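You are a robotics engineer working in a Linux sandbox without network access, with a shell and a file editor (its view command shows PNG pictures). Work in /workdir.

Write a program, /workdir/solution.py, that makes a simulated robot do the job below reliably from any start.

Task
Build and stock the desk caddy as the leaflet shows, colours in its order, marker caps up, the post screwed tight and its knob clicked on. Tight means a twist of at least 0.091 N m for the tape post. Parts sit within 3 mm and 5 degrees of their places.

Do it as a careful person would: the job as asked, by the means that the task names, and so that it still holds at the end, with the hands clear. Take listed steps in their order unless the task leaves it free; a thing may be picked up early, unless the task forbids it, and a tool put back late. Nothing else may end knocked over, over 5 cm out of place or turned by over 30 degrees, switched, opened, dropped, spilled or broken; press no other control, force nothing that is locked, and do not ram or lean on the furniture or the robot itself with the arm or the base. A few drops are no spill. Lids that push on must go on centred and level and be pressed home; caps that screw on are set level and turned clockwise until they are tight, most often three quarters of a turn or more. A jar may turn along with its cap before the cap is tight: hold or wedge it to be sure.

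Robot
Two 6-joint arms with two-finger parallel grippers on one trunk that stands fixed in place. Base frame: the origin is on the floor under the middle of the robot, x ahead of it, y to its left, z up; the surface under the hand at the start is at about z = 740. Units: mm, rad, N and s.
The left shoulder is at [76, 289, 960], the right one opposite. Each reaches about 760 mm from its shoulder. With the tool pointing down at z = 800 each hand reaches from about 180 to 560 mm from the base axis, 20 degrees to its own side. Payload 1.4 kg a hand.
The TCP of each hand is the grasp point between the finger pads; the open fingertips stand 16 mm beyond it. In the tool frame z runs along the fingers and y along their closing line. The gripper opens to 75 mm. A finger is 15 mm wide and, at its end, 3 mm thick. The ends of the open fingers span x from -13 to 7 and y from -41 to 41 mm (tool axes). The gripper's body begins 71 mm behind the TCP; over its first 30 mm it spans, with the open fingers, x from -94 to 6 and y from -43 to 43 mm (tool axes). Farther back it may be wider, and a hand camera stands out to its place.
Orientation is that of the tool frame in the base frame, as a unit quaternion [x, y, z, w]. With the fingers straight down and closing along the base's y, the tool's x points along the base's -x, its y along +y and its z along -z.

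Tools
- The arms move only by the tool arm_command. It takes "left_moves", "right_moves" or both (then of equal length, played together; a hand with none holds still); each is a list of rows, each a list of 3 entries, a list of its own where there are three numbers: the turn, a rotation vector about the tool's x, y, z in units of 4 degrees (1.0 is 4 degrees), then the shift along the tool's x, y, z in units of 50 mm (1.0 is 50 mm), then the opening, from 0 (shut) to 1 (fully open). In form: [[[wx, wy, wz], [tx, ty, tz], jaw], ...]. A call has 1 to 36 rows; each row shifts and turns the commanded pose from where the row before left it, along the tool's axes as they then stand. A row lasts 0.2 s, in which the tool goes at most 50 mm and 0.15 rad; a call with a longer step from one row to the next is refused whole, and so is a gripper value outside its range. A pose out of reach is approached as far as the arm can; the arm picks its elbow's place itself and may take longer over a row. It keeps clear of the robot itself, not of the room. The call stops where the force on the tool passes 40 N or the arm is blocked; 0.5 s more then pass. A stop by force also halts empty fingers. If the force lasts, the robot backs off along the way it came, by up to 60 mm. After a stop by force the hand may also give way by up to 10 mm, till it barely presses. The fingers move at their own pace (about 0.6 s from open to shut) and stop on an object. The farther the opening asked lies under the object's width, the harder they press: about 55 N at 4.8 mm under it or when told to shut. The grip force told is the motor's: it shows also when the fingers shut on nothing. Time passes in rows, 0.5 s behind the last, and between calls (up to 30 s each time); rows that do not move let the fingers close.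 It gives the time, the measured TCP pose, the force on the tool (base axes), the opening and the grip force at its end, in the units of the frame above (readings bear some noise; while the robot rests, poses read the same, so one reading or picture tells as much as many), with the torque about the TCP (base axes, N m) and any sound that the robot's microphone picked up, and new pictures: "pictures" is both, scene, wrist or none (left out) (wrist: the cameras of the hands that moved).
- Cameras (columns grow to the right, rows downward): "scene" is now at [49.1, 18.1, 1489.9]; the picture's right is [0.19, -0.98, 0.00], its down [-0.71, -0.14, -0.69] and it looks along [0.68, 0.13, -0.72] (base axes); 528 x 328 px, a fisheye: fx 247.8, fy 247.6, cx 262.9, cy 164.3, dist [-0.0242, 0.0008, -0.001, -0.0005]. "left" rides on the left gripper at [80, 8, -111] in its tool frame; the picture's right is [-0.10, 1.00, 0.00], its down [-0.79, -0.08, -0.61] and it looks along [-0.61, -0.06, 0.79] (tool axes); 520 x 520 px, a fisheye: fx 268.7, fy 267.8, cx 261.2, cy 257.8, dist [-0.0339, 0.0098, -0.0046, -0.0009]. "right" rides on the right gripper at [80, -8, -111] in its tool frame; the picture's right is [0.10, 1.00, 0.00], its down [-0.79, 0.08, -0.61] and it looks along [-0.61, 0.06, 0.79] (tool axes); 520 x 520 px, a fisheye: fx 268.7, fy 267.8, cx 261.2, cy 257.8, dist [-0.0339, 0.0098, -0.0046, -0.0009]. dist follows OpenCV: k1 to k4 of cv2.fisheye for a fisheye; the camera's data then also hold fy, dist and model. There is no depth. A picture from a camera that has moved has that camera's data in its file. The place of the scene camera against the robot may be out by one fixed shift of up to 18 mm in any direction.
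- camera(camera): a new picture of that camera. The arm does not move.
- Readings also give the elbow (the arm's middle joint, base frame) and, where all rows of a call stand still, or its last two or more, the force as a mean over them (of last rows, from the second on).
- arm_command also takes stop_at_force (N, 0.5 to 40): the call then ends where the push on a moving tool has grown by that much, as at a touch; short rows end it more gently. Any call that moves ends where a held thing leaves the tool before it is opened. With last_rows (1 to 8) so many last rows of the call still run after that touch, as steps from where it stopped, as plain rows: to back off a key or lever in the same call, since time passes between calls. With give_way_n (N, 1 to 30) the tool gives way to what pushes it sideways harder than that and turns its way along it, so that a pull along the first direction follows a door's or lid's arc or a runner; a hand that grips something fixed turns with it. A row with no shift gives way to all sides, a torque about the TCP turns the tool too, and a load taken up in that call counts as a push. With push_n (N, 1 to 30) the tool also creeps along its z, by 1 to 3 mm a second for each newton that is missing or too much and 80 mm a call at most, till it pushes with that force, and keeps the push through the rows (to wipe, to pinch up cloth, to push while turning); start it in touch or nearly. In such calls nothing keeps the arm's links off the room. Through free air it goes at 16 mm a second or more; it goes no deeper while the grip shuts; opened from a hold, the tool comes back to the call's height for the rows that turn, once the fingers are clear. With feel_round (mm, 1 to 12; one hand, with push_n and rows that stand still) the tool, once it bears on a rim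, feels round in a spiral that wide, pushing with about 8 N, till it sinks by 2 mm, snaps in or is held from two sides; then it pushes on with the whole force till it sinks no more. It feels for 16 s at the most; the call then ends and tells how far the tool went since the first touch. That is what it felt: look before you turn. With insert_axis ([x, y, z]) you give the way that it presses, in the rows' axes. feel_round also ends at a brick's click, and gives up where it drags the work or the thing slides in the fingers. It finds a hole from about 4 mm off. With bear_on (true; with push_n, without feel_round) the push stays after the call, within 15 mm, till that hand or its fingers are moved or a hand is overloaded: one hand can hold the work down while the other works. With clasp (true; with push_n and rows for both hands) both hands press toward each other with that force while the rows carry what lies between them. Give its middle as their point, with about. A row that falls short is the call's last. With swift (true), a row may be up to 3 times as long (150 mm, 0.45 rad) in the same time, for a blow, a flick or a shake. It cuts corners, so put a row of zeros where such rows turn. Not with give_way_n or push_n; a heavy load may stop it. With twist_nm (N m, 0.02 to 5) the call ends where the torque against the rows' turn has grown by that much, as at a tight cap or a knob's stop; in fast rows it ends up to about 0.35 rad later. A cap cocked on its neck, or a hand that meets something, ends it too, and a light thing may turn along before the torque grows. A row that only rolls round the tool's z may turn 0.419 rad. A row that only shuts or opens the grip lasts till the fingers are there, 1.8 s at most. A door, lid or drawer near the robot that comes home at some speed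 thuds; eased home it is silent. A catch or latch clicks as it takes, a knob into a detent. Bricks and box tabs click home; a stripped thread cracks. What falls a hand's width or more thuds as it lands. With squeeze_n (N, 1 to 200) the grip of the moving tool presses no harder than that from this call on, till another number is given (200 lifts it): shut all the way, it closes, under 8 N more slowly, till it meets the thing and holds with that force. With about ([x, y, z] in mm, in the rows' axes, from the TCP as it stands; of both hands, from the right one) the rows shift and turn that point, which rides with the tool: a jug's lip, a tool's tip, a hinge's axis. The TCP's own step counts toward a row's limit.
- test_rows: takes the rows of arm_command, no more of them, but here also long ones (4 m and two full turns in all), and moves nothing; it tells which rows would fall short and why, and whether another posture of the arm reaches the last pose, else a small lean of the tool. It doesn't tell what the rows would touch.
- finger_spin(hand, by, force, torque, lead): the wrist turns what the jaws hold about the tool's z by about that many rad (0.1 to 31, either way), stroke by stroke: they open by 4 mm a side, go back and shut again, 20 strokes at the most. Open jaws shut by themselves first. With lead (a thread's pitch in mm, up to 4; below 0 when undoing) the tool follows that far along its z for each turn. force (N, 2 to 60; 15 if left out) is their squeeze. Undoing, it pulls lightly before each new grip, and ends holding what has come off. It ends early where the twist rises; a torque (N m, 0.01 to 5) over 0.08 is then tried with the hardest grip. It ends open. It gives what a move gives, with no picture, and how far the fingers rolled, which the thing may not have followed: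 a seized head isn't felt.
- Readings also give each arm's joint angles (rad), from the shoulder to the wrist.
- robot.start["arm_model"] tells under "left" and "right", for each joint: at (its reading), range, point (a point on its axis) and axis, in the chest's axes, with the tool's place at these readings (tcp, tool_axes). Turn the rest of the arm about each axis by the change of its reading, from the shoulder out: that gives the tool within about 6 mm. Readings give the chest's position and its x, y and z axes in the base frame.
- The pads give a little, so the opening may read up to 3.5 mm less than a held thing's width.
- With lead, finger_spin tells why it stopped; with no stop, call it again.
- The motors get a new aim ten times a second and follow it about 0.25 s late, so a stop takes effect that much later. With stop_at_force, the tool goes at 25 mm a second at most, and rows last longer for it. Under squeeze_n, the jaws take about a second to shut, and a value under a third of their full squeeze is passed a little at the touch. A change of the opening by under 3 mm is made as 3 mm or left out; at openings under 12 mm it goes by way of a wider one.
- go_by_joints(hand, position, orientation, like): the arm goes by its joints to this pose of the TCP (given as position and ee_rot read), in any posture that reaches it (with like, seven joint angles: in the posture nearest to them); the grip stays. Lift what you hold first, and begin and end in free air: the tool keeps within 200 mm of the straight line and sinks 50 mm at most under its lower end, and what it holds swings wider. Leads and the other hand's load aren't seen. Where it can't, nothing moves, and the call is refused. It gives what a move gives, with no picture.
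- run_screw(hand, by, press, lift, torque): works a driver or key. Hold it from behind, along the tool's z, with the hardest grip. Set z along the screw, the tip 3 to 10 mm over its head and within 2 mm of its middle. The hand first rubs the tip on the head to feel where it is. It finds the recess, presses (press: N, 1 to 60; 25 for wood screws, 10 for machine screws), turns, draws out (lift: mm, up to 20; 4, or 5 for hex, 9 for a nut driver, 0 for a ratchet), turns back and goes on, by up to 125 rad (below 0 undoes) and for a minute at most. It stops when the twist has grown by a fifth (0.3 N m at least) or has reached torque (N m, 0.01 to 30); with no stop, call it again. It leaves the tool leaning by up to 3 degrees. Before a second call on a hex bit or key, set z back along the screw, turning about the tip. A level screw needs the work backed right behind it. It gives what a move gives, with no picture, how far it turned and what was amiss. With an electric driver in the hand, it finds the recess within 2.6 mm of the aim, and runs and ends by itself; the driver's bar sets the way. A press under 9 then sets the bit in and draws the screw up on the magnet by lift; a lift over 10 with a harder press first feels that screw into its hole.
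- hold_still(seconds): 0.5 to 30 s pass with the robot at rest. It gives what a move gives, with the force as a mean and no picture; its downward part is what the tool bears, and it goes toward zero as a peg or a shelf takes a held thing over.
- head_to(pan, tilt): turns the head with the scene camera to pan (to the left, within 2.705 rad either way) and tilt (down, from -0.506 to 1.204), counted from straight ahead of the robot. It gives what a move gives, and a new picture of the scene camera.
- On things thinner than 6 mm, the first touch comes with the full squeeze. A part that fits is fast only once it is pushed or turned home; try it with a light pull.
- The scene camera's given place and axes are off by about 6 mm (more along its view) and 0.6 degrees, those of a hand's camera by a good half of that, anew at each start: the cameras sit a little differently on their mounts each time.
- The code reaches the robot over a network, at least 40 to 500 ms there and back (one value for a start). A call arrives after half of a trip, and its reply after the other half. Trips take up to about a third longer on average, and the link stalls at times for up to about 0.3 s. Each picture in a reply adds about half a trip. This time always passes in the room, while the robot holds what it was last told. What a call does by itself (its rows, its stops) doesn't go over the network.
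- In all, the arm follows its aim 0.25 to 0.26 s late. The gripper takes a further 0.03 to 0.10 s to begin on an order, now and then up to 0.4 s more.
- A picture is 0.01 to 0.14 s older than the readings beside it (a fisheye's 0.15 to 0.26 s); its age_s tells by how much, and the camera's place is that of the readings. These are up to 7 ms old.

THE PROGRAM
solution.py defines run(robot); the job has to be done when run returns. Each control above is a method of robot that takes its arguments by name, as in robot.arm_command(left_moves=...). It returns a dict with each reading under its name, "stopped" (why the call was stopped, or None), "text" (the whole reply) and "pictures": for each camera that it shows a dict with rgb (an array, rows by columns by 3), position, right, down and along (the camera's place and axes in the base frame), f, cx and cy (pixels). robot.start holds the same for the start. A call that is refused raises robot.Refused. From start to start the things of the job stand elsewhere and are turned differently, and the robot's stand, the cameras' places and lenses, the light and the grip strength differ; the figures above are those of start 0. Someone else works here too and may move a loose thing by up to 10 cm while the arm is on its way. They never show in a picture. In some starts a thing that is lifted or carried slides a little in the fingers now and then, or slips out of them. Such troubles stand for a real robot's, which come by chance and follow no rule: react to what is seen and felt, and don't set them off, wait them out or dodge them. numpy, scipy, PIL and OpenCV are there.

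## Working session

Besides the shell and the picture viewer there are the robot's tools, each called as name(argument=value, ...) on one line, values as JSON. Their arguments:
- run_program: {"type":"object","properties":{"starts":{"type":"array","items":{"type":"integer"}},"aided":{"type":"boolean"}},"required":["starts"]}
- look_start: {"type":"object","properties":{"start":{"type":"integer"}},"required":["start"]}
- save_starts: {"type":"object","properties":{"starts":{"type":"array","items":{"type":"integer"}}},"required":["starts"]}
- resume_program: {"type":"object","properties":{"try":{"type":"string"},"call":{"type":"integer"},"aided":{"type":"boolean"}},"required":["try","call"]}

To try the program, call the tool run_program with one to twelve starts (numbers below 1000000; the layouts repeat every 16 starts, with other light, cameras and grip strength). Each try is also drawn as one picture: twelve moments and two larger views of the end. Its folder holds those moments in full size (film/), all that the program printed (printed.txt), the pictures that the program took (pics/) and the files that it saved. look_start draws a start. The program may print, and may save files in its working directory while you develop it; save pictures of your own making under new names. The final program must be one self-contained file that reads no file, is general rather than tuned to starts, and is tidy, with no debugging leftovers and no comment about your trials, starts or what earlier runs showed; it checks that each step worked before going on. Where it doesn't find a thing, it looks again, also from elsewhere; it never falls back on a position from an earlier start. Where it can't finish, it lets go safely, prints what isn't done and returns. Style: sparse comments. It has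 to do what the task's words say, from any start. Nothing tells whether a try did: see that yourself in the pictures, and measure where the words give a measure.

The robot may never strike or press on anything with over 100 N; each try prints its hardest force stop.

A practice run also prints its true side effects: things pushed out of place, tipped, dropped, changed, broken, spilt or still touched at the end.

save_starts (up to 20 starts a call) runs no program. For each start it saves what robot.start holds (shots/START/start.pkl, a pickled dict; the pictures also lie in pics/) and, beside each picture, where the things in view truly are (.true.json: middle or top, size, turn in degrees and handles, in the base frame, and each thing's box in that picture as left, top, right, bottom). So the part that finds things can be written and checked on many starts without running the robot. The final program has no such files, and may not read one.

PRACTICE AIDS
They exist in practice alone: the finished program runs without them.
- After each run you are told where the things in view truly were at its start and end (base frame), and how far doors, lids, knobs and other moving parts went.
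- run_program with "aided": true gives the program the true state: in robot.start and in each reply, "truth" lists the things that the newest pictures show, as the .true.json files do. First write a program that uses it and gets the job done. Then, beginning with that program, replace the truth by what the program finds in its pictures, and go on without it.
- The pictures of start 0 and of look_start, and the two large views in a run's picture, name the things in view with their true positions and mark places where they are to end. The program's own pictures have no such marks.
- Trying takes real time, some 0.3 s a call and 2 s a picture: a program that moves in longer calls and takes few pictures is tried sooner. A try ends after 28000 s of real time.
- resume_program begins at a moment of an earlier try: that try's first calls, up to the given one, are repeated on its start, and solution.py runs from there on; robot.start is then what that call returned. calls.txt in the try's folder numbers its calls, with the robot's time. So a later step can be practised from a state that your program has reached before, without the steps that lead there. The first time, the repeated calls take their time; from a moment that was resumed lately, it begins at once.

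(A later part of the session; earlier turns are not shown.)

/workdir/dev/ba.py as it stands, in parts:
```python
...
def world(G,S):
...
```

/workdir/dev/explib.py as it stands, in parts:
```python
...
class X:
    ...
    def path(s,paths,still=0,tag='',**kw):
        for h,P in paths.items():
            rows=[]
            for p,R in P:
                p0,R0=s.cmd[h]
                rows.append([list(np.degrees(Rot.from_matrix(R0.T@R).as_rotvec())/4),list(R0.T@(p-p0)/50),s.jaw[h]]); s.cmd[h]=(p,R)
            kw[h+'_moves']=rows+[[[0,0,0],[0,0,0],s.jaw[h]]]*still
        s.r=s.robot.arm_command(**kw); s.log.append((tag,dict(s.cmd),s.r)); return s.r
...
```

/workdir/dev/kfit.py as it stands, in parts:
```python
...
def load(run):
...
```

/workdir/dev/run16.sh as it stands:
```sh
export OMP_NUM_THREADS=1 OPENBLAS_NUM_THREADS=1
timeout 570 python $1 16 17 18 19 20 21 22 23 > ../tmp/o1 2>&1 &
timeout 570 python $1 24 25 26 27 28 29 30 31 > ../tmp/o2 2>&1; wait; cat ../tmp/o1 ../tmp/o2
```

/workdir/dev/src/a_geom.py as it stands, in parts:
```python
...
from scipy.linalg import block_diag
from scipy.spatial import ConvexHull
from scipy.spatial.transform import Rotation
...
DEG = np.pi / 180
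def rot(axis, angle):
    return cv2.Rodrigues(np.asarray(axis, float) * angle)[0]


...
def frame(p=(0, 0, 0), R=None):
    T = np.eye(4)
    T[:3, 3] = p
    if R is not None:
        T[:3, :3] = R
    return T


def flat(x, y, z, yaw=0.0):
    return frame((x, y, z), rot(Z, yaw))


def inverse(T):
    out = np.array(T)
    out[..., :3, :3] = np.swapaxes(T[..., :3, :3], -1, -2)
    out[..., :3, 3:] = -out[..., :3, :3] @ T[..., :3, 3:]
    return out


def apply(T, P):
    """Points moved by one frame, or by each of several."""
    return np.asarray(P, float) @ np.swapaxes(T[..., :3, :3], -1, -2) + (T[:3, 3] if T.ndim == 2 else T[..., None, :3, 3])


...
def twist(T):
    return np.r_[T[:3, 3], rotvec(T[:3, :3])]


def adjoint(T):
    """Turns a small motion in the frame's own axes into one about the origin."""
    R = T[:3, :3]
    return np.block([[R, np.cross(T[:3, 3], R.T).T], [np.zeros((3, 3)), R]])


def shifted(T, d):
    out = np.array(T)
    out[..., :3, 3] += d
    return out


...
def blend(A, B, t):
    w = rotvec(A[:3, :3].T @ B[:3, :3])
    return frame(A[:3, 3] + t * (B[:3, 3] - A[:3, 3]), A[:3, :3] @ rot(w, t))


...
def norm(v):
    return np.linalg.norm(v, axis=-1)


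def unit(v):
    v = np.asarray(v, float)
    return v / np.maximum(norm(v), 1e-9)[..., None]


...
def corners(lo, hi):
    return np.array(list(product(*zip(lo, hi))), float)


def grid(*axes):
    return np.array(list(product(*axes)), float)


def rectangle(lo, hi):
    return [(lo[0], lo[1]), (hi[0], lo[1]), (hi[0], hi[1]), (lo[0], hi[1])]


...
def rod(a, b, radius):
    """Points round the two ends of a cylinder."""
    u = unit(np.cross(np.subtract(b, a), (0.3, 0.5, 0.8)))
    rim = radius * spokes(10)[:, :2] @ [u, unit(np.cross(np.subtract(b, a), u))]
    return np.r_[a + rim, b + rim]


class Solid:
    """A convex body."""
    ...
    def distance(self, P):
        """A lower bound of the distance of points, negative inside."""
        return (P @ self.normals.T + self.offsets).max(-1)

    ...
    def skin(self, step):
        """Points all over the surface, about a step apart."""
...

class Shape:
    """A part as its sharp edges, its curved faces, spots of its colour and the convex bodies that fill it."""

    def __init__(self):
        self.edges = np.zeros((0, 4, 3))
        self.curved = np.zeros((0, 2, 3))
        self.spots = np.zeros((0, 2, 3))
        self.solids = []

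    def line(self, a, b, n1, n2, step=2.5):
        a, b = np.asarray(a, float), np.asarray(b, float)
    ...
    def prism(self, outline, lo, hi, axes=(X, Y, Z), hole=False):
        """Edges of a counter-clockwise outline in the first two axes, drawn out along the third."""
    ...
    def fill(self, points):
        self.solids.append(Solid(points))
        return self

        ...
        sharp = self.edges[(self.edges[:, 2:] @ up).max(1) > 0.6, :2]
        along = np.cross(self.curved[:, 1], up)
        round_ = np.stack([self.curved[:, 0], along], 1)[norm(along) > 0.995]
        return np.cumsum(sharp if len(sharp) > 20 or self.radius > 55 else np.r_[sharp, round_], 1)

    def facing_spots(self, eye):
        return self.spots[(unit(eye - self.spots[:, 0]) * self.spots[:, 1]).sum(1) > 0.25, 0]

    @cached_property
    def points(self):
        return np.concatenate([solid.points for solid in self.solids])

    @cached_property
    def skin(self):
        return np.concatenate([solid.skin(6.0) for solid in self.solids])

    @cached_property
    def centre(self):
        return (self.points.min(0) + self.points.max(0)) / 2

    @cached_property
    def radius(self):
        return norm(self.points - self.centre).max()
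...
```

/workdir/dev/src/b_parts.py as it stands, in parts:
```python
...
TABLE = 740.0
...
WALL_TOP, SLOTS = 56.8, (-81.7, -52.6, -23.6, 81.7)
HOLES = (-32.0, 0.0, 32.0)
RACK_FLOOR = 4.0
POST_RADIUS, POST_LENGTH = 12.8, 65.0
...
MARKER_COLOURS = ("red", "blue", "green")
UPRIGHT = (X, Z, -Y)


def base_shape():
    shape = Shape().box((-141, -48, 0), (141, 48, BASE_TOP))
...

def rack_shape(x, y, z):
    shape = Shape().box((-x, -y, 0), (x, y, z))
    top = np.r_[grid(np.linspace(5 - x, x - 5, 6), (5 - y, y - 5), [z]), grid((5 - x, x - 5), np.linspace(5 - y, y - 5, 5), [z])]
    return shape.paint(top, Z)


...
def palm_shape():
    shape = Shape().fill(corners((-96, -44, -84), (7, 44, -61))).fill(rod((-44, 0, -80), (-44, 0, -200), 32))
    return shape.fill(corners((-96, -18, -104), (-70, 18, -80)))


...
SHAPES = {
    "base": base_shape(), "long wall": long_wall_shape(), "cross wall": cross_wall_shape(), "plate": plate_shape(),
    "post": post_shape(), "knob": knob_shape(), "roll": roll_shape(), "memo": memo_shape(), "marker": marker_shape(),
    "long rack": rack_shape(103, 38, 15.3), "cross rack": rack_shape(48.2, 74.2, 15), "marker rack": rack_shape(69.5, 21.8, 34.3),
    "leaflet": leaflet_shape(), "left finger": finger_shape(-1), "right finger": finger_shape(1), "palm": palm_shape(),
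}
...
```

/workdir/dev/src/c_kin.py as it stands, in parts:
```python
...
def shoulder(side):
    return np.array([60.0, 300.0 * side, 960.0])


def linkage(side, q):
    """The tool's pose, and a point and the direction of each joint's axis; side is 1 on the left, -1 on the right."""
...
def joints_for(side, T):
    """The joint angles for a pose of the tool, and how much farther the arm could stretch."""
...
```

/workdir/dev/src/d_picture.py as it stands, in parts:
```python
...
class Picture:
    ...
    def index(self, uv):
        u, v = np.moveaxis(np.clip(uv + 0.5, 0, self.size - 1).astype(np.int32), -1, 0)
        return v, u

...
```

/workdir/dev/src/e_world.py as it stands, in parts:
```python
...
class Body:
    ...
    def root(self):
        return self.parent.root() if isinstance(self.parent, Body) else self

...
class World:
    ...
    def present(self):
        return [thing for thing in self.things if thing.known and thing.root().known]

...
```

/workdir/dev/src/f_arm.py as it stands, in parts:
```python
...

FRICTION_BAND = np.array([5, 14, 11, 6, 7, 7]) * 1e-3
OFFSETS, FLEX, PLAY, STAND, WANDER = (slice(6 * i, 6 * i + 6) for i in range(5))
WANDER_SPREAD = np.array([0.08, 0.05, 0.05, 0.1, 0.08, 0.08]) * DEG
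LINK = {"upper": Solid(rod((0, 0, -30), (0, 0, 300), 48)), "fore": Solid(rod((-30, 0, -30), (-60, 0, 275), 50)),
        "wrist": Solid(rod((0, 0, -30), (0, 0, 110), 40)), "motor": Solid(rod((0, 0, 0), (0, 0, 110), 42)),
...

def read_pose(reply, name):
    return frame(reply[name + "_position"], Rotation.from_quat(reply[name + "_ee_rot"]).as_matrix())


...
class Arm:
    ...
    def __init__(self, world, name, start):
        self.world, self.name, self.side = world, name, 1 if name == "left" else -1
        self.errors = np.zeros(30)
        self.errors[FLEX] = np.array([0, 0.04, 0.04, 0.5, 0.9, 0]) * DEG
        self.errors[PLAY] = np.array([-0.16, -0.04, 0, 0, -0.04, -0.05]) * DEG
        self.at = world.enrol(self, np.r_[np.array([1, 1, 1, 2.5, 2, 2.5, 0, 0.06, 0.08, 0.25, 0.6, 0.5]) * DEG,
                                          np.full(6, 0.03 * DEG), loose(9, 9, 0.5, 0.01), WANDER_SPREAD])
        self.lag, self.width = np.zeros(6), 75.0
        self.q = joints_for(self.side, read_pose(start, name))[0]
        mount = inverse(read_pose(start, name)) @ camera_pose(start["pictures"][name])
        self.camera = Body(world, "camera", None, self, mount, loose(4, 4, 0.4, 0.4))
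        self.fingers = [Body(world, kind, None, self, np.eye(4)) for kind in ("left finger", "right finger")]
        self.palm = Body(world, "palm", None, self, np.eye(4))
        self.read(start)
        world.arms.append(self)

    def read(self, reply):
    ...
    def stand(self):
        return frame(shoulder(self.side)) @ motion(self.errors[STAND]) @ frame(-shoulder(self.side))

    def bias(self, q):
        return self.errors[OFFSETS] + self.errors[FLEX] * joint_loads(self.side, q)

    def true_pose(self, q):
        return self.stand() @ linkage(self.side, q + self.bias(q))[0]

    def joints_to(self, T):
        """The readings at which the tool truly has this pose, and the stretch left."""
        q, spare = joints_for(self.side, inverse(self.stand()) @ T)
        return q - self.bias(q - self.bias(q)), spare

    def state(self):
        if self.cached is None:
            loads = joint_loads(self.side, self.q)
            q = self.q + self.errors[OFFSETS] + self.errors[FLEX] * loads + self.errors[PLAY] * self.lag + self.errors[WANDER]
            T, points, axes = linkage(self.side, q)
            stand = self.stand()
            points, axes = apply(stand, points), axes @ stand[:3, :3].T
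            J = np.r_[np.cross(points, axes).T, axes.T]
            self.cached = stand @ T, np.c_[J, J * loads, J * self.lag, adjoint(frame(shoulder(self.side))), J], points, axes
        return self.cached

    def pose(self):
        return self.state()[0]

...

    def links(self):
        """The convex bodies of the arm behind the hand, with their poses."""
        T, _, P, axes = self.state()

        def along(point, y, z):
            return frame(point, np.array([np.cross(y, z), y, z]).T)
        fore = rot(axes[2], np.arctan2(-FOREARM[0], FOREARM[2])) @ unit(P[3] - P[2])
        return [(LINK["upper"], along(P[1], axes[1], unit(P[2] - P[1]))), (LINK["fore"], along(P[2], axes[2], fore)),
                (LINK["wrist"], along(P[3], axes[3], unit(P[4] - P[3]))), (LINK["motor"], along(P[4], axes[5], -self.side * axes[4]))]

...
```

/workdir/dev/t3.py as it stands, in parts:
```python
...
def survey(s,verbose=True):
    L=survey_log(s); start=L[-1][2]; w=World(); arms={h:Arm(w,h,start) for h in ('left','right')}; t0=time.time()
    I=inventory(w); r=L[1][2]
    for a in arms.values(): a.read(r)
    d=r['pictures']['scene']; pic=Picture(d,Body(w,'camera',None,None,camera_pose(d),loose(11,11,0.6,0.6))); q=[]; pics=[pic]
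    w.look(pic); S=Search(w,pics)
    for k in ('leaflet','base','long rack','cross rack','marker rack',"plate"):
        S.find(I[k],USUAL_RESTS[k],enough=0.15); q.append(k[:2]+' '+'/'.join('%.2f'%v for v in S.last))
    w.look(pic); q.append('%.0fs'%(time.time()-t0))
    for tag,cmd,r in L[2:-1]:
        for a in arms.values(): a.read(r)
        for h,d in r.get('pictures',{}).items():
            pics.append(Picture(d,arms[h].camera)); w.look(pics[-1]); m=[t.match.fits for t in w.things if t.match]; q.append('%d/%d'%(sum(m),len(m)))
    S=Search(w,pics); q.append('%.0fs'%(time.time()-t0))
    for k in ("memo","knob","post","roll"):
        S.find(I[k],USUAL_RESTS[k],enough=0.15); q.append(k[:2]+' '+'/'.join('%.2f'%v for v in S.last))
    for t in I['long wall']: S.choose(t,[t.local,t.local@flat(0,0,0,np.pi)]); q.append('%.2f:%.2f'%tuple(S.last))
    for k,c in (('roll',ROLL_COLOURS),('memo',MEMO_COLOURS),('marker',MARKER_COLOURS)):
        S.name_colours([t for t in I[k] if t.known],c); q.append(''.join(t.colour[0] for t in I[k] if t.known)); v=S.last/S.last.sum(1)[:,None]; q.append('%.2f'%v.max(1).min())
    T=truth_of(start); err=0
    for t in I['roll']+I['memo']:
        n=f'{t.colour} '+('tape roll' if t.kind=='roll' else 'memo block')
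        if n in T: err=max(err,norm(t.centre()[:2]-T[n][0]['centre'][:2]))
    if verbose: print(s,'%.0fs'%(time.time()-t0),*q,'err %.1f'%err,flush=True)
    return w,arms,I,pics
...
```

View /workdir/tmp/a.png

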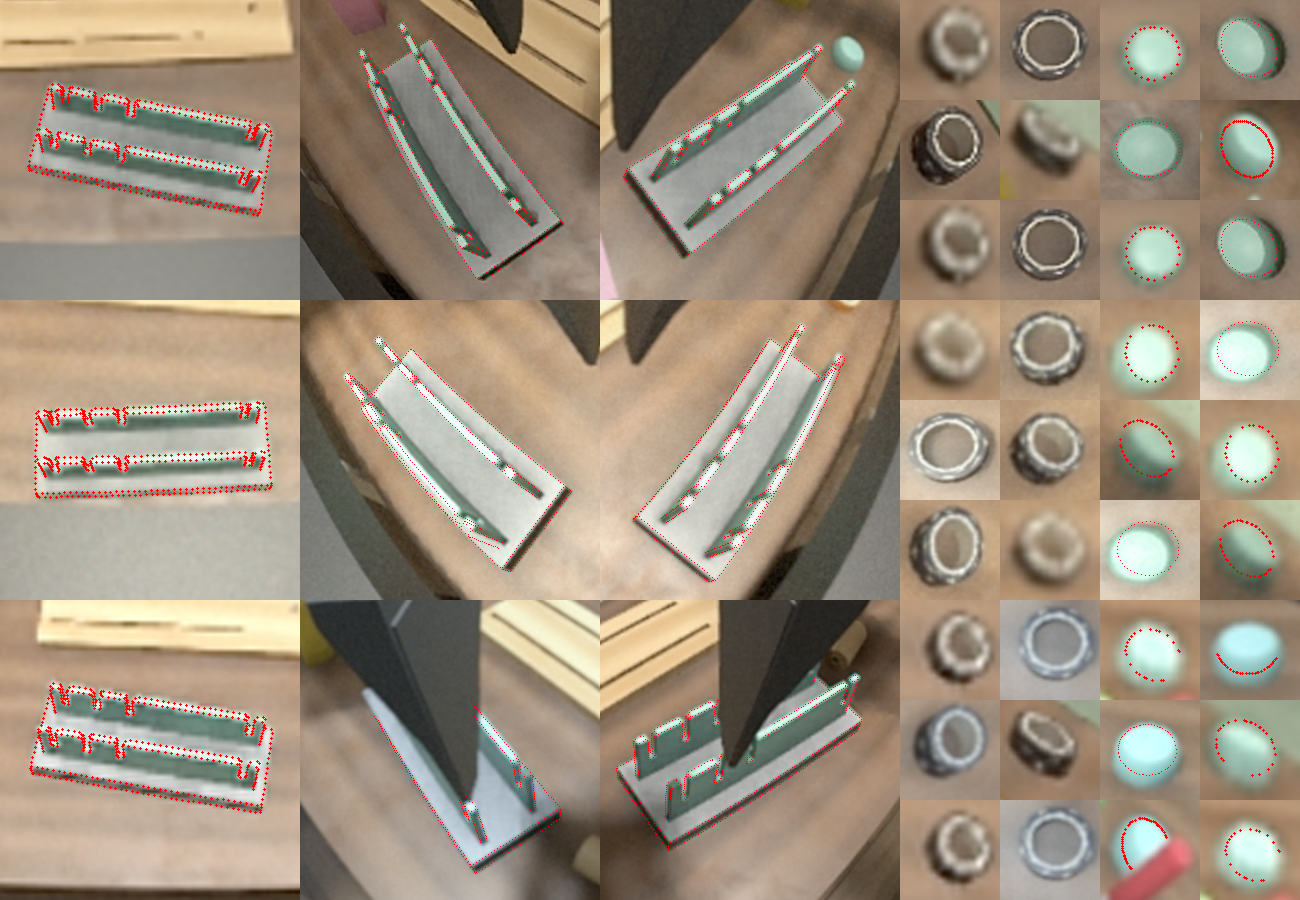

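```bash
cd /workdir/dev; python - <<'E'
p='src/b_parts.py'; s=open(p).read()
s=s.replace('''def rack_shape(x, y, z):
    shape = Shape().box((-x, -y, 0), (x, y, z))
''','''def rack_shape(x, y, z, grooves=(), reach=0.0):
    shape = Shape().box((-x, -y, 0), (x, y, z))
    for at in grooves:
        shape.prism(rectangle((-reach, at - 3), (reach, at + 3)), 0, z, hole=True)
''')
s=s.replace('''"long rack": rack_shape(103, 38, 15.3), "cross rack": rack_shape(48.2, 74.2, 15), "marker rack": rack_shape(69.5, 21.8, 34.3),''','''"long rack": rack_shape(103, 38, 15.3, LONG_RACK, 94), "cross rack": rack_shape(48.2, 74.2, 15, CROSS_RACK, 39.5),
    "marker rack": rack_shape(69.5, 21.8, 34.3),''')
s=s.replace("RACK_FLOOR = 4.0","RACK_FLOOR, LONG_RACK, CROSS_RACK, MARKER_RACK = 4.0, (-21, 21), (-57, -19, 19, 57), (-46, 0, 46)")
open(p,'w').write(s)
E
cat > ../solution.py <<'E'
import sys; sys.path.insert(0,'/workdir/dev')
from lib import *
def run(robot):
    rng=np.random.default_rng(1); log=[]
    for name,side in (('right',-1),):
      for p,yaw,lean in (((330,-200,860),0,0),((480,-60,850),60,20),((420,-380,860),-30,0)):
        T=frame(p,rot(Z,yaw*DEG)@rot(Y,-lean*DEG)@DOWN)
        r=robot.go_by_joints(hand=name,position=list(map(float,p)),orientation=Rotation.from_matrix(T[:3,:3]).as_quat().tolist())
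        cmd=T
        def go(qs,still=2):
            nonlocal cmd
            rows=[]
            for q in qs:
                B=linkage(side,q)[0]; d=twist(inverse(cmd)@B); cmd=B; rows.append([(d[3:]/4/DEG).tolist(),(d[:3]/50).tolist(),1.0])
            r=robot.arm_command(**{name+'_moves':rows+[[[0,0,0],[0,0,0],1.0]]*still})
            q=joints_for(side,read_pose(r,name))[0]; log.append((tag,qs[-1],q,qt,np.array(r[name+'_force']))); return q
        q0=joints_for(side,T)[0]; q=joints_for(side,read_pose(r,name))[0]
        for trial in range(10):
            qt=q0+rng.normal(size=6)*0.03; tag='big'
            s=np.sign(qt-q); q=go([q+(qt-q)*t+FRICTION_BAND*s for t in (0.4,0.7,0.9,1)])
            for it in range(3):
                tag='small%d'%it; qt=qt+s*np.array([3,4,4,4,5,5])*1e-3*(1 if it<2 else -1)
                q=go([qt+FRICTION_BAND*s*(1 if it<2 else -1)])
            tag='centre'; q=go([q])
    pickle.dump(log,open('log.pkl','wb'))
E
```

```text
(no output)
```

run_program(starts=[6])

```text
start 6: the program ran to its end; ended at 238 s after 153 calls; force stops 0; side effects: none; picture: runs/012_start6/film.png
truly, at the start (base frame, mm): caddy base middle [485.0, 99.0, 753.0], turned -83.0 degrees; long caddy wall middle [290.0, 134.0, 772.0], turned -79.0 degrees; long caddy wall middle [331.0, 142.0, 772.0], turned -79.0 degrees; caddy cross wall middle [414.0, 409.0, 777.0], turned 27.0 degrees; caddy cross wall middle [431.0, 375.0, 777.0], turned 27.0 degrees; caddy cross wall middle [448.0, 341.0, 777.0], turned 27.0 degrees; caddy cross wall middle [466.0, 307.0, 777.0], turned 27.0 degrees; marker plate middle [290.0, 461.0, 748.0], turned -31.0 degrees; red felt marker middle [530.0, -216.0, 805.0], turned -90.0 degrees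; blue felt marker middle [530.0, -124.0, 805.0], turned -90.0 degrees; green felt marker middle [530.0, -170.0, 805.0], turned -90.0 degrees; yellow memo block middle [310.0, 306.0, 779.0], turned -141.0 degrees; pink memo block middle [636.0, 432.0, 779.0], turned -93.0 degrees; purple tape roll middle [354.0, -86.0, 747.0], turned 179.0 degrees; orange tape roll middle [281.0, -94.0, 747.0], turned 48.0 degrees; black tape roll middle [656.0, -209.0, 747.0], turned -94.0 degrees
truly, at the end (base frame, mm): caddy base middle [485.0, 99.0, 753.0], turned -83.0 degrees; long caddy wall middle [290.0, 134.0, 772.0], turned -79.0 degrees; long caddy wall middle [331.0, 142.0, 772.0], turned -79.0 degrees; caddy cross wall middle [414.0, 409.0, 777.0], turned 27.0 degrees; caddy cross wall middle [431.0, 375.0, 777.0], turned 27.0 degrees; caddy cross wall middle [448.0, 341.0, 777.0], turned 27.0 degrees; caddy cross wall middle [466.0, 307.0, 777.0], turned 27.0 degrees; marker plate middle [290.0, 461.0, 748.0], turned -31.0 degrees; red felt marker middle [531.0, -216.0, 806.0], turned -88.0 degrees; blue felt marker middle [531.0, -124.0, 806.0], turned -100.0 degrees; green felt marker middle [530.0, -170.0, 806.0], turned -80.0 degrees; yellow memo block middle [310.0, 306.0, 779.0], turned -141.0 degrees; purple tape roll middle [354.0, -86.0, 747.0], turned 179.0 degrees; orange tape roll middle [281.0, -94.0, 747.0], turned 48.0 degrees; black tape roll middle [656.0, -209.0, 747.0], turned -94.0 degrees; white tape roll middle [373.0, -219.0, 747.0], turned -179.0 degrees
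```

```bash
cd /workdir/dev; python - <<'E'
from lib import *
L=pickle.load(open('../runs/012_start6/log.pkl','rb'))
prev=None
for k in range(3):
  for tag in ('big','small0','small1','small2','centre'):
    E=[];P=[]
    for i in range(50*k,50*k+50):
        t,c,q,qt,f=L[i]
        if t==tag:
            if t=='centre': E.append((q-L[i-1][2])*1e3); P.append(linkage(-1,q)[0][:3,3]-linkage(-1,L[i-1][2])[0][:3,3])
            else: E.append((c-q)*np.sign(c-qt)*1e3); P.append(linkage(-1,q)[0][:3,3]-linkage(-1,qt)[0][:3,3])
    E=np.array(E);P=np.array(P); print(k,tag,'lag',E.mean(0).round(1),'sd',E.std(0).round(1),'pos',P.mean(0).round(1),P.std(0).round(1))
for i in range(20): t,c,q,qt,f=L[i]; print(t,((c-q)*1e3).round(1),((q-qt)*1e3).round(1),f)
E
```

```text
0 big lag [ 4.2 12.   7.7  5.4  6.4  6.6] sd [1.2 3.5 2.7 3.6 1.4 2.6] pos [-0.6 -0.6 -0.9] [1.4 0.4 0.9]
0 small0 lag [ 4.5 13.3  7.8  5.5  7.7  7.7] sd [1.5 4.4 3.8 3.5 2.5 1.8] pos [-0.8 -0.5 -1. ] [1.1 0.3 0.8]
0 small1 lag [ 5.5 12.1  6.9  6.   7.6  8.7] sd [1.9 4.1 1.8 3.2 2.2 2.1] pos [-0.5 -0.2 -1.1] [1.5 0.3 1. ]
0 small2 lag [ 2.7 13.   8.3  3.9  5.4  6.2] sd [1.3 2.8 2.9 2.9 1.5 1.7] pos [-0.3 -0.  -0.8] [1.  0.7 0.9]
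0 centre lag [-0.4  0.1  0.1 -0.2 -0.   0.2] sd [1.3 1.  0.8 1.  0.9 0.9] pos [ 0.  -0.1 -0. ] [0.2 0.4 0.3]
1 big lag [ 4.7 16.1  6.8  4.1  6.7  7.9] sd [1.1 4.9 4.4 3.1 2.6 1.8] pos [-0.3  0.  -1.6] [1.3 1.  1.8]
1 small0 lag [ 5.3 17.9  6.7  6.2  8.3  7.6] sd [1.4 4.9 4.1 3.9 2.4 2.1] pos [-0.4  0.1 -2. ] [1.6 0.7 2. ]
1 small1 lag [ 4.2 18.5  6.9  6.4  7.4  8.4] sd [1.3 4.  4.4 4.6 2.9 1.8] pos [-0.7 -0.1 -2.2] [1.2 0.5 2. ]
1 small2 lag [ 2.9 11.5  8.5  1.2  4.7  4.7] sd [1.3 4.2 7.7 4.1 2.6 1.3] pos [-0.5 -0.3 -2.3] [1.4 1.2 2.7]
1 centre lag [-0.1  0.4  0.4  0.9 -0.9 -0.5] sd [1.5 1.2 2.1 2.5 1.8 1.2] pos [-0.4 -0.1 -0.3] [0.8 0.6 0.8]
2 big lag [ 4.7 14.8  9.5  4.7  6.6  7. ] sd [1.  2.7 5.7 3.4 2.4 1.5] pos [-1.   0.3 -1.3] [1.  0.5 0.9]
2 small0 lag [ 4.4 14.4  7.4  5.4  7.1  7.8] sd [1.  2.8 3.4 2.6 2.3 2.3] pos [-0.5  0.3 -1.2] [1.  0.5 0.9]
2 small1 lag [ 4.8 15.2  8.2  6.6  6.7  7.7] sd [1.  2.6 5.5 3.  1.8 1.6] pos [-0.8  0.3 -1.4] [1.3 0.5 1. ]
2 small2 lag [ 2.7 14.5  9.3  5.   5.2  5.5] sd [0.7 2.6 7.  3.2 2.1 1.9] pos [-1.5  0.6 -1.8] [1.2 1.  1.2]
2 centre lag [ 0.3 -0.5  0.9 -1.1  0.  -0.2] sd [1.7 1.3 2.  1.8 1.8 1.3] pos [ 0.   0.1 -0.1] [0.4 0.5 0.5]
big [ 3.6 12.   4.3 -5.6  3.8  4.6] [ 1.4  2.   6.7 -0.4  3.2  2.4] [-0.2 -0.9  0.9]
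small0 [ 5.2 15.1  2.7 -1.3  8.2  8.2] [-0.2 -1.1  8.3 -4.7 -1.2 -1.2] [ 0.6 -0.4  1.3]
small1 [ 6.2  7.3  3.5 -4.3  9.5  7. ] [-1.2  6.7  7.5 -1.7 -2.5  0. ] [-1.1 -1.6  1.1]
small2 [ -2.5 -14.4  -5.2   2.6  -5.2  -3.4] [-2.5  0.4 -5.8  3.4 -1.8 -3.6] [ 0.5  0.2 -1.4]
centre [ 0.  -0.7 -0.8  1.5  0.   0. ] [-2.5  1.1 -5.   1.9 -1.8 -3.6] [0.5 0.1 0.1]
big [ -3.8 -10.9   5.    7.6  -8.5   2.7] [-1.2 -3.1  6.  -1.6  1.5  4.3] [ 2.1  1.2 -1. ]
small0 [ -4.5 -13.2   7.5   6.3  -9.7   4.1] [-0.5 -0.8  3.5 -0.3  2.7  2.9] [ 2.1  1.3 -0.6]
small1 [ -2.5 -15.3   8.4  10.7  -4.1  10.3] [-2.5  1.3  2.6 -4.7 -2.9 -3.3] [ 2.9  1.8 -1.6]
small2 [  4.1  10.1 -10.2  -4.7   6.1  -7.3] [ 0.9  3.9 -0.8 -1.3  0.9  0.3] [-3.8 -1.5 -0.1]
centre [ 2.5  1.  -0.5  0.1  1.8  0.5] [-1.6  2.9 -0.3 -1.4 -1.  -0.3] [-0.2 -0.5  0. ]
big [ -2.6 -16.6  -5.8   0.8   4.4  -7.3] [-2.4  2.6 -5.2  5.2  2.6  0.3] [-0.1  2.1 -3.1]
small0 [ -1.9 -18.6  -6.    1.    8.8  -8.6] [-3.1  4.6 -5.   5.  -1.8  1.6] [ 0.7  1.1 -1.5]
small1 [ -5.3 -17.2  -5.9   2.    7.7  -7.9] [ 0.3  3.2 -5.1  4.  -0.7  0.9] [-1.5  1.3 -2.6]
small2 [ 0.8 10.4  6.7  1.1 -6.4  4.2] [ 4.2  3.6  4.3 -7.1 -0.6  2.8] [3.2 0.5 2.3]
centre [ 1.4 -0.   0.1 -0.6 -1.9 -0.6] [ 2.8  3.7  4.2 -6.5  1.3  3.4] [ 0.5 -0.3  0.5]
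big [ -2.6 -15.5  11.2 -11.7   7.3   9.2] [-2.4  1.5 -0.2  5.7 -0.3 -2.2] [ 2.9  1.  -0.6]
small0 [ -3.1 -19.2  12.9 -13.    7.9   8.7] [-1.9  5.2 -1.9  7.  -0.9 -1.7] [4.1 2.7 0.8]
small1 [ -7.7 -15.2   8.4  -7.2   3.4   6.4] [2.7 1.2 2.6 1.2 3.6 0.6] [ 3.6  1.3 -1.1]
small2 [  0.8  12.4 -13.3   3.8  -5.5  -5.3] [ 4.2  1.6  2.3  2.2 -1.5 -1.7] [-4.1 -1.6 -0.1]
centre [ 1.4 -0.3  1.3 -1.   0.  -0.6] [ 2.8  1.9  1.   3.1 -1.5 -1.1] [-0.7  0.2  0. ]
```

View /workdir/runs/012_start6/film.png

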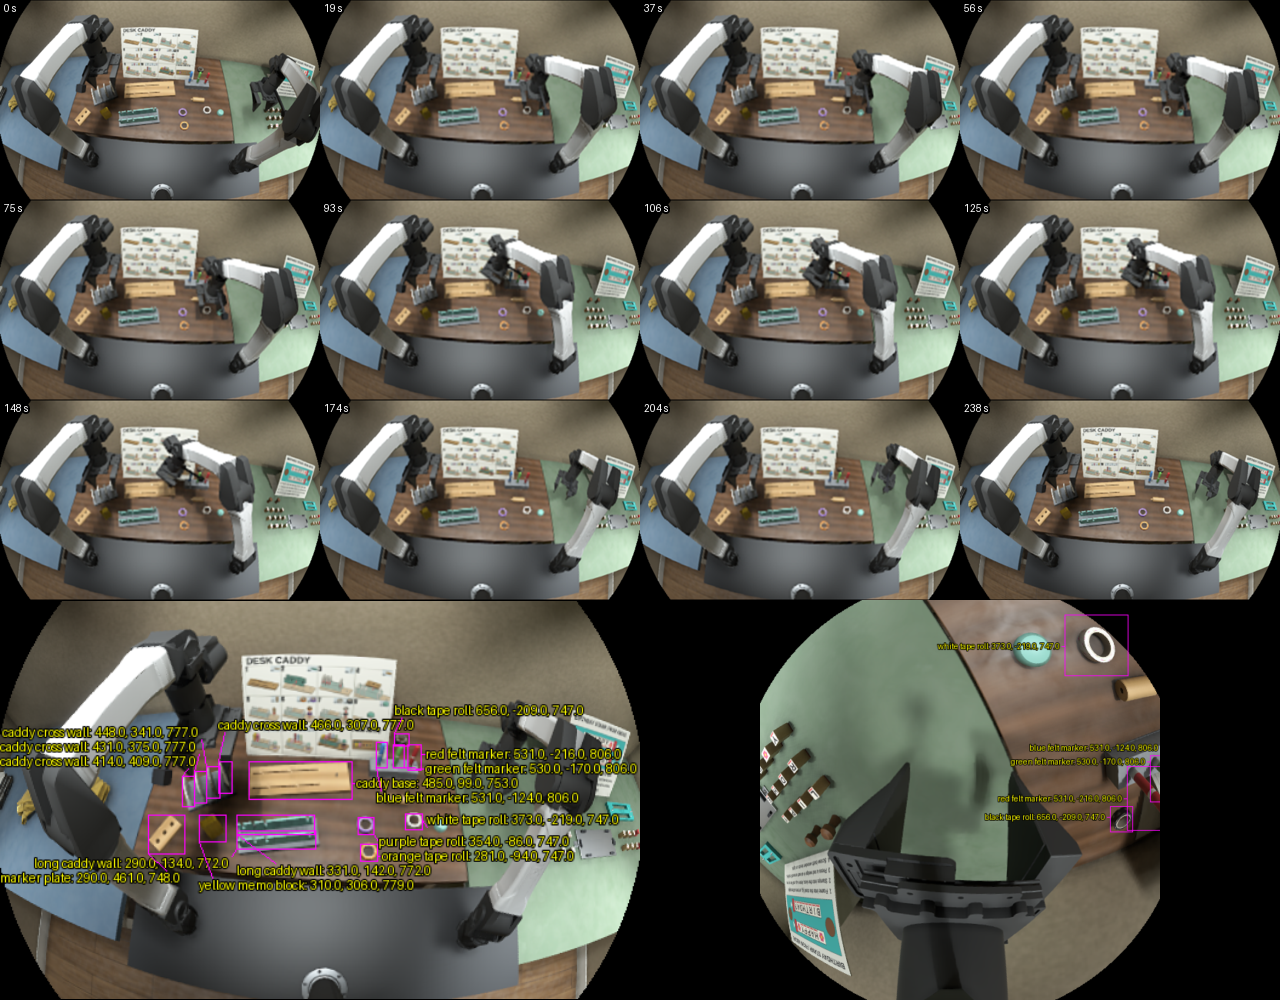

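```bash
cd /workdir/dev; python - <<'E'
p='src/a_geom.py'; s=open(p).read()
s=s.replace("from scipy.spatial import ConvexHull","from scipy.spatial import ConvexHull, cKDTree")
open(p,'w').write(s)
p='src/f_arm.py'; s=open(p).read()
a=s.index('LINK = {'); b=s.index('def read_pose')
s=s[:a]+'''BALL_RADIUS = 48.0
BALL = Solid(BALL_RADIUS * unit(grid(*[(-1, 0, 1)] * 3)))


'''+s[b:]
s=s.replace("FRICTION_BAND = np.array([5, 14, 11, 6, 7, 7]) * 1e-3","FRICTION_BAND = np.array([4.6, 14.5, 8, 5.3, 7.2, 7.4]) * 1e-3")
a=s.index('    def links(self):')
s=s[:a]+'''    def balls(self, q):
        """The centres of balls that cover the links between the shoulder and the hand."""
        _, P, axes = linkage(self.side, q + self.bias(q))
        elbow, wrist, hand = P[..., 2, :], P[..., 3, :], P[..., 4, :]
        fore = (wrist - elbow) + FOREARM[0] * np.cross(axes[..., 2, :], unit(wrist - elbow))
        centres = [P[..., 1, :] + t * (elbow - P[..., 1, :]) for t in (0.4, 0.6, 0.8, 1)] + [wrist, hand]
        centres += [wrist - t * fore for t in (0.2, 0.4, 0.6, 0.8, 1)] + [hand - 65 * self.side * axes[..., 4, :]]
        return apply(self.stand(), np.stack(centres, -2))

    def solids(self):
        """The convex bodies of the whole arm, each with its owner and pose."""
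        hand = [(body, solid, body.pose()) for body in self.fingers + [self.palm] for solid in body.shape.solids]
        return hand + [(self, BALL, frame(centre)) for centre in self.balls(self.q)]

    def blockers(self, picture):
        if picture.camera is self.camera:
            return [entry + (1.5,) for entry in self.solids() if entry[0] is not self and entry[1] not in CAMERA_SOLIDS]
        return [entry + (4.0,) for entry in self.solids()]

    def lead(self, qs):
        """The poses to command so that the readings follow these, in spite of the joints' friction."""
        poses, last = [], self.aim
        for q in qs:
            self.push = np.where(np.abs(q - last) > 0.0007, np.sign(q - last), 0.6 * self.push)
            poses.append(linkage(self.side, np.clip(q + self.band * self.push + self.trim, JOINT_LOW, JOINT_HIGH))[0])
            last = q
        self.aim = last
        return poses

    def learn(self):
        """Adapts the friction's allowance to where a free move has ended."""
        miss = np.clip(self.aim - self.q, -0.01, 0.01) * (np.abs(self.push) == 1)
        self.band = np.clip(self.band + 0.04 * miss * self.push, 0.5 * FRICTION_BAND, 2 * FRICTION_BAND)
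        self.trim += 0.04 * miss

    def rows(self, poses):
        """The rows that take the command through these poses."""
        rows = []
        for T in poses:
            start, step = self.command, twist(inverse(self.command) @ T)
            count = int(max(norm(step[:3]) / 49, norm(step[3:]) / 0.147)) + 1
            for k in range(count):
                following = blend(start, T, (k + 1) / count)
                step, self.command = twist(inverse(self.command) @ following), following
                rows.append([(step[3:] / (4 * DEG)).tolist(), (step[:3] / 50).tolist(), self.jaw / FULL_OPENING])
        return rows
'''
s=s.replace("        self.lag, self.width = np.zeros(6), 75.0\n","        self.lag, self.push, self.trim, self.band = np.zeros(6), np.zeros(6), np.zeros(6), FRICTION_BAND\n        self.command, self.jaw, self.held = read_pose(start, name), FULL_OPENING, None\n")
s=s.replace("        self.q = joints_for(self.side, read_pose(start, name))[0]\n","        self.q = self.aim = joints_for(self.side, self.command)[0]\n")
s=s.replace("            self.cached = stand @ T, np.c_[J, J * loads, J * self.lag, adjoint(frame(shoulder(self.side))), J], points, axes","            self.cached = stand @ T, np.c_[J, J * loads, J * self.lag, adjoint(frame(shoulder(self.side))), J]")
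open(p,'w').write(s)
p='src/b_parts.py'; s=open(p).read()
s=s.replace('''    return shape.fill(corners((-96, -18, -104), (-70, 18, -80)))
''','''    shape.solids += CAMERA_SOLIDS
    return shape.fill(corners((-96, -18, -104), (-70, 18, -80)))
''')
s=s.replace("UPRIGHT = (X, Z, -Y)\n","UPRIGHT = (X, Z, -Y)\nFULL_OPENING = 75.0\nCAMERA_SOLIDS = [Solid(corners((70, -22, -134), (104, 22, -99))), Solid(rod((-15, 0, -116), (85, 0, -116), 12))]\n")
open(p,'w').write(s)
E
cat > src/h_plan.py <<'E'
# ---------------------------------------------------------------- clearance, paths and grasps

CHEST = Solid(corners((60, -340, 850), (135, 340, 900))).skin(20.0)
PAD = np.array([0.0, 0, 7])
SPINS = np.array([flat(0, 0, 0, a) for a in np.arange(24) * np.pi / 12])
SYMMETRIES = {"long wall": SPINS[:1], "cross wall": SPINS[::12], "plate": SPINS[::12], "memo": SPINS[::12], "base": SPINS[:1],
              "post": SPINS, "knob": SPINS, "roll": SPINS, "marker": SPINS}
Grasp = namedtuple("Grasp", "tool width opening cost")
Reach = namedtuple("Reach", "score tool symmetry")


def pinches(closing, up, width, spare, points, leans, flips=(1,), lean_cost=0.5):
    """Grasps across an axis at some points (x, y, z and a cost), leaning about that axis by so many degrees."""
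    grasps = []
    for (*point, cost), lean, flip in product(points, leans, flips):
        z, y = rot(closing, lean * DEG) @ -up, flip * closing
        R = np.array([np.cross(y, z), y, z]).T
        grasps.append(Grasp(frame(point - R @ PAD, R), width, min(FULL_OPENING, width + spare), cost + lean_cost * min(abs(lean) / 45, 1.5) ** 1.5))
    return grasps


LEANS, ALL_ROUND = range(-50, 51, 10), range(-180, 180, 10)
GRASPS = {
    "long wall": pinches(Y, Z, 5, 20, [(x, 0, WALL_TOP - 13, abs(x) / 60) for x in (-38, -6, 3, 15, 30, 50)], LEANS, (1, -1)),
    "cross wall": pinches(Y, Z, 5, 18, [(0, 0, 55, 0), (-13, 0, 54, 0.3), (13, 0, 54, 0.3)], LEANS),
    "plate": pinches(Y, Z, 55.4, 20, [(x, 0, 12.5, abs(x) / 50) for x in (-30, -15, 0, 15, 30)], LEANS),
    "memo": pinches(Y, Z, 41.6, 24, [(0, 0, 68, 0)], LEANS) + pinches(X, Z, 20.7, 24, [(0, 0, 68, 0.5)], LEANS),
    "post": pinches(Y, Z, 2 * POST_RADIUS, 24, [(0, 0, z, 0) for z in (22, 36, 50)], ALL_ROUND, lean_cost=0.2),
    "knob": pinches(Y, Z, 33, 26, [(0, 0, 11.5, 0)], LEANS),
    "roll": pinches(Y, Z, 42, 24, [(0, 0, 11.5, 0)], LEANS),
    "marker": pinches(Y, Z, 14, 20, [(0, 0, 108, 0), (0, 0, 92, 0.3)], LEANS),
}


def ease(arm, tools):
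    """How comfortably an arm reaches poses: 1 at best, negative if it doesn't; and the readings there."""
    q, spare = arm.joints_to(tools)
    room = np.minimum(q - JOINT_LOW, JOINT_HIGH - q) - (0.04, 0.04, 0.04, 0.04, 0.25, 0.05)
    return np.minimum(np.minimum((spare - 7) / 30, room.min(-1) / 0.25), 1), q


def hand_solids(width):
    """The hand's convex bodies, each with its pose in the tool's axes and the room that it needs."""
    fingers = [(solid, frame(sign * width / 2 * Y), room) for kind, sign in (("left finger", -1), ("right finger", 1))
               for solid, room in zip(SHAPES[kind].solids, (1.0, 1.5, 3.0))]
    return fingers + [(solid, np.eye(4), 5.0) for solid in SHAPES["palm"].solids]


def carried(thing, local):
    return [(solid, local, 0.0) for solid in thing.shape.solids]


class Obstacles:
    """What one arm may hit, as points."""

    def __init__(self, arm, without=(), more=(), other_arm=True):
        self.arm, world = arm, arm.world
        holders = (None,) + (tuple(a for a in world.arms if a is not arm) if other_arm else ())
        clouds = [apply(t.pose(), t.shape.skin) for t in world.present() if t.root().parent in holders and t not in without]
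        clouds += [apply(pose, solid.coat) for other in holders[1:] for _, solid, pose in other.solids()]
        self.points = np.concatenate([CHEST, *clouds, *more])
        self.tree = cKDTree(self.points)

    def gaps(self, qs, solids, enough=25.0):
        """How far the arm stays from everything at each set of readings, beyond the room that it needs."""
        tools, balls = self.arm.true_pose(qs), self.arm.balls(qs)
        gaps = np.minimum(self.tree.query(balls)[0], balls[..., 2] - TABLE).min(1) - BALL_RADIUS - 5
        gaps = np.minimum(gaps, enough)
        for solid, local, room in solids:
            poses = tools @ local
            gaps = np.minimum(gaps, apply(poses, solid.points)[..., 2].min(1) - TABLE - room)
            centres = apply(poses, solid.centre[None])[:, 0]
            for i in np.flatnonzero(self.tree.query(centres)[0] - solid.radius - room < gaps):
                near = self.points[self.tree.query_ball_point(centres[i], solid.radius + room + max(gaps[i], 0))]
                gaps[i] = min(gaps[i], solid.distance(apply(inverse(poses[i]), near)).min(initial=np.inf) - room)
        return gaps


def joint_line(arm, a, b, stride=35.0):
    """Readings from a (left out) to b, each a row's way from the last."""
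    tools = linkage(arm.side, np.linspace(a, b, 9))[0]
    steps = np.array([twist(inverse(A) @ B) for A, B in zip(tools, tools[1:])])
    count = int(8 * max(norm(steps[:, :3]).max() / stride, norm(steps[:, 3:]).max() / (stride / 290))) + 1
    return np.linspace(a, b, count + 1)[1:]


def plan_path(arm, goal, solids, wanted=22.0):
    """Readings that lead from the present ones to a goal in a wide berth, or None."""
    obstacles, rng, start = Obstacles(arm), arm.world.rng, arm.q
    ends = np.array([start, goal])
    at_ends, end_tools = obstacles.gaps(ends, solids), arm.true_pose(ends)

    def raised(q, height):
        tool = arm.true_pose(q)
        inward = unit((shoulder(arm.side) - tool[:3, 3]) * (1, 1, 0))
        eases, qs = ease(arm, np.array([shifted(tool, h * (Z + t * inward)) for h in (height, height / 2) for t in (0, 0.3, 0.8, -0.4)]))
        return qs[eases > 0][0] if height and eases.max() > 0 else q

    def routes():
        for a, b in sorted(product((0, 50, 110, 180), repeat=2), key=sum):
            yield [raised(start, a), raised(goal, b)]
        for _ in range(60):
            a, b = raised(start, rng.uniform(20, 180)), raised(goal, rng.uniform(20, 180))
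            yield [a, np.clip((a + b) / 2 + rng.normal(size=6) * 0.45, JOINT_LOW + 0.1, JOINT_HIGH - 0.1), b]

    best = (0, None)
    for count, route in enumerate(routes()):
        stops = [start, *route, goal]
        fine = np.concatenate([joint_line(arm, a, b, 18.0) for a, b in zip(stops, stops[1:])])
        away = norm(arm.true_pose(fine)[:, None, :3, 3] - end_tools[:, :3, 3])
        needed = np.minimum((np.minimum(at_ends, 12) - 1.5 + 0.2 * away).min(1), wanted)
        shortfall = (needed - obstacles.gaps(fine, solids)).max()
        if 10 - shortfall > best[0] and (shortfall <= 0 or min(at_ends.min(), 12) > shortfall):
            best = (10 - shortfall, stops)
        if best[0] >= 10 or (count >= 16 and best[1]):
            break
    stops = best[1]
    return stops and np.concatenate([joint_line(arm, a, b) for a, b in zip(stops, stops[1:]) if a is not b] or [ends[1:]])


class Station:
    """How one arm can have its hand on a thing that is at a certain pose, coming from above."""

    def __init__(self, arm, thing, pose, lift, spare=None):
        self.arm, self.thing, self.pose, self.lift, self.spare = arm, thing, pose, lift, spare
        self.symmetries = SYMMETRIES[thing.kind]
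        self.obstacles = Obstacles(arm, [thing], [apply(pose, thing.shape.skin)], other_arm=False)
        self.rated = {}

    def eases(self, grasp):
        tools = self.pose @ self.symmetries @ grasp.tool
        eases, qs = ease(self.arm, np.stack([tools, shifted(tools, self.lift / 2 * Z), shifted(tools, self.lift * Z)], 1))
        return eases.min(1), qs, tools

    def hope(self, grasp):
        return self.eases(grasp)[0].max()

    def reach(self, grasp):
        """The best way to have a grasp here, or None."""
        if id(grasp) not in self.rated:
            (eases, qs, tools), best = self.eases(grasp), None
            solids = hand_solids(grasp.opening if self.spare is None else min(FULL_OPENING, grasp.width + self.spare))
            for i in np.argsort(-eases):
                if eases[i] <= 0 or (best and best.score >= eases[i] - 0.05):
                    break
                if self.obstacles.gaps(qs[i, :1], solids, 1.0)[0] > 0 and self.obstacles.gaps(qs[i, 1:], solids, 1.0).min() > 0:
                    score = eases[i] - 0.08 * (6 - self.roominess(qs[i, :1], solids))
                    if not best or score > best.score:
                        best = Reach(score, tools[i], self.symmetries[i])
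            self.rated[id(grasp)] = (grasp, best)
        return self.rated[id(grasp)][1]

    def roominess(self, qs, solids):
        return self.obstacles.gaps(qs, solids[1:3] + solids[4:], 6.0)[0]


def best_grasp(stations, grasps):
    """The grasp that suits one arm best at all of its stations, with its score."""
    hopes = [[station.hope(grasp) for station in stations] for grasp in grasps]
    hopes = np.array([sum(h) - grasp.cost if min(h) > 0 else -np.inf for h, grasp in zip(hopes, grasps)])
    best = (-np.inf, None)
    for i in np.argsort(-hopes):
        if hopes[i] <= best[0]:
            break
        if all(station.reach(grasps[i]) for station in stations):
            score = sum(station.reach(grasps[i]).score for station in stations) - grasps[i].cost
            best = max(best, (score, grasps[i]), key=lambda b: b[0])
    return best
E
python - <<'E'
p='/workdir/dev/src/a_geom.py'; s=open(p).read()
s=s.replace('''

class Shape:''','''
    @cached_property
    def coat(self):
        return self.skin(9.0)


class Shape:''')
open(p,'w').write(s)
p='/workdir/dev/t3.py'; s=open(p).read()
s=s.replace('''    for k in ("memo","knob","post","roll"):
''','''    for k in ('leaflet','base','long rack','cross rack','marker rack','plate',"memo","knob","post","roll"):
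        if I[k][0].known: continue
''')
open(p,'w').write(s)
E
sh run16.sh t3.py | cut -c1-330
```

```text
16 65s le 0.61 ba 0.59 lo 0.23 cr 0.29 ma 0.33 pl 0.47 22s 5/5 10/10 12/12 13/13 6/6 8/8 10/10 12/12 23s me 0.48/0.38 kn 0.55 po 0.31 ro 0.50/0.49/0.26/0.23 0.24:0.26 0.28:0.29 opwb 0.44 yp 0.99 rgb 0.98 err 23.8
17 89s le 0.66 ba 0.54 lo 0.28 cr 0.25 ma 0.32 pl 0.53 23s 6/6 8/8 14/14 12/12 9/9 8/8 10/10 11/11 24s me 0.52/0.45 kn 0.61 po 0.31 ro 0.55/0.54/0.53/0.23 0.26:0.32 0.27:0.31 owpb 0.53 yp 0.99 rgb 0.98 err 5.9
18 61s le 0.73 ba 0.60 lo 0.26 cr 0.33 ma 0.32 pl 0.50 22s 10/10 8/8 13/13 13/13 8/8 7/7 11/11 13/13 24s me 0.52/0.38 kn 0.60 po 0.38 ro 0.53/0.48/0.45/0.22 0.28:0.29 0.23:0.26 powb 0.49 yp 0.99 rgb 0.98 err 13.4
19 41s le 0.66 ba 0.45 lo 0.26 cr 0.32 ma 0.27 pl 0.45 18s 9/9 11/12 14/15 15/15 8/8 13/13 11/11 11/11 20s me 0.42/0.37 kn 0.61 po 0.40 ro 0.51/0.50/0.49/0.30 0.27:0.29 0.25:0.30 powb 0.71 yp 0.99 rgb 0.98 err 10.6
20 39s le 0.75 ba 0.47 lo 0.30 cr 0.29 ma 0.28 pl 0.49 17s 8/8 10/10 14/14 14/14 7/7 11/11 9/9 12/12 19s me 0.45/0.40 kn 0.58 po 0.33 ro 0.54/0.46/0.40/0.39 0.29:0.31 0.23:0.29 opwb 0.62 yp 0.99 rgb 0.99 err 12.6
21 46s le 0.60 ba 0.54 lo 0.25 cr 0.30 ma 0.32 pl 0.52 18s 7/7 8/8 13/14 14/15 6/6 11/11 9/10 11/11 20s me 0.51/0.37 kn 0.48 po 0.39 ro 0.53/0.51/0.47/0.29 0.27:0.32 0.24:0.26 pwob 0.61 yp 0.99 rgb 0.95 err 21.4
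22 72s le 0.69 ba 0.57 lo 0.23 cr 0.31 ma 0.30 pl 0.48 22s 6/6 12/12 13/13 12/12 6/6 12/12 10/10 11/11 23s me 0.48/0.43 kn 0.66 po 0.43 ro 0.54/0.54/0.47/0.20 0.29:0.31 0.27:0.30 opwb 0.65 yp 0.99 rgb 0.98 err 12.8
23 90s le 0.76 ba 0.58 lo 0.25 cr 0.23 ma  pl 0.49 20s 6/6 11/11 11/11 11/11 6/6 11/11 7/7 9/10 21s ma 0.43 me 0.47/0.45 kn 0.55 po 0.38 ro 0.57/0.49/0.49/0.34 0.27:0.33 0.30:0.32 pwob 0.52 yp 0.98 rgb 0.97 err 11.6
24 109s le 0.68 ba 0.52 lo 0.19 cr 0.31 ma 0.38 pl 0.47 28s 6/6 9/9 11/11 12/12 6/6 8/8 11/11 10/11 30s me 0.38/0.38 kn 0.33 po 0.43 ro 0.54/0.49/0.45/0.30 0.21:0.25 0.19:0.27 opwb 0.58 yp 0.99 rgb 0.98 err 9.5
25 91s le 0.73 ba 0.50 lo 0.22 cr 0.28 ma 0.28 pl 0.52 25s 6/6 10/10 13/13 15/15 6/6 12/12 9/9 12/12 26s me 0.45/0.29 kn 0.58 po 0.36 ro 0.54/0.52/0.51/0.31 0.27:0.27 0.20:0.22 pwob 0.65 yp 0.98 rgb 0.98 err 17.2
26 51s le 0.68 ba 0.49 lo 0.24 cr 0.26 ma 0.34 pl 0.49 18s 6/6 11/11 13/13 12/12 6/6 9/9 10/10 13/13 20s me 0.45/0.44 kn 0.57 po 0.30 ro 0.56/0.55/0.47/0.22 0.29:0.33 0.29:0.33 powb 0.54 py 0.98 rgb 0.98 err 8.1
27 67s le 0.76 ba 0.58 lo 0.21 cr 0.26 ma 0.33 pl 0.46 23s 7/7 9/9 15/15 13/13 8/8 11/11 10/10 11/11 24s me 0.50/0.40 kn 0.57 po 0.38 ro 0.55/0.53/0.52/0.32 0.27:0.30 0.24:0.27 opwb 0.49 yp 0.99 rgb 0.98 err 5.8
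28 46s le 0.63 ba 0.52 lo 0.36 cr 0.29 ma 0.33 pl 0.42 21s 6/6 12/12 13/13 13/13 6/6 12/12 9/9 11/11 22s me 0.51/0.37 kn 0.63 po 0.41 ro 0.59/0.55/0.54/0.32 0.29:0.35 0.27:0.32 pwob 0.84 yp 0.99 rgb 0.98 err 14.2
29 64s le 0.58 ba 0.55 lo 0.18 cr 0.22 ma 0.30 pl 0.52 19s 8/8 10/10 14/14 15/15 7/7 10/10 10/10 11/11 20s me 0.55/0.40 kn 0.53 po 0.38 ro 0.53/0.53/0.51/0.24 0.21:0.25 0.22:0.27 opwb 0.48 yp 0.99 rgb 0.98 err 14.0
30 68s le 0.70 ba 0.51 lo 0.29 cr 0.27 ma 0.24 pl 0.51 21s 8/8 12/12 13/13 15/15 6/6 12/12 9/9 12/12 22s me 0.52/0.39 kn 0.61 po 0.42 ro 0.53/0.53/0.43/0.26 0.27:0.30 0.29:0.33 powb 0.55 yp 0.98 rgb 0.98 err 8.0
31 59s le 0.74 ba 0.58 lo 0.35 cr 0.26 ma 0.32 pl 0.47 21s 6/6 11/11 11/11 9/9 6/6 8/8 14/15 11/11 23s me 0.49/0.39 kn 0.68 po 0.34 ro 0.55/0.55/0.54/0.30 0.36:0.37 0.28:0.32 wopb 0.58 yp 0.99 rgb 0.98 err 8.8
```

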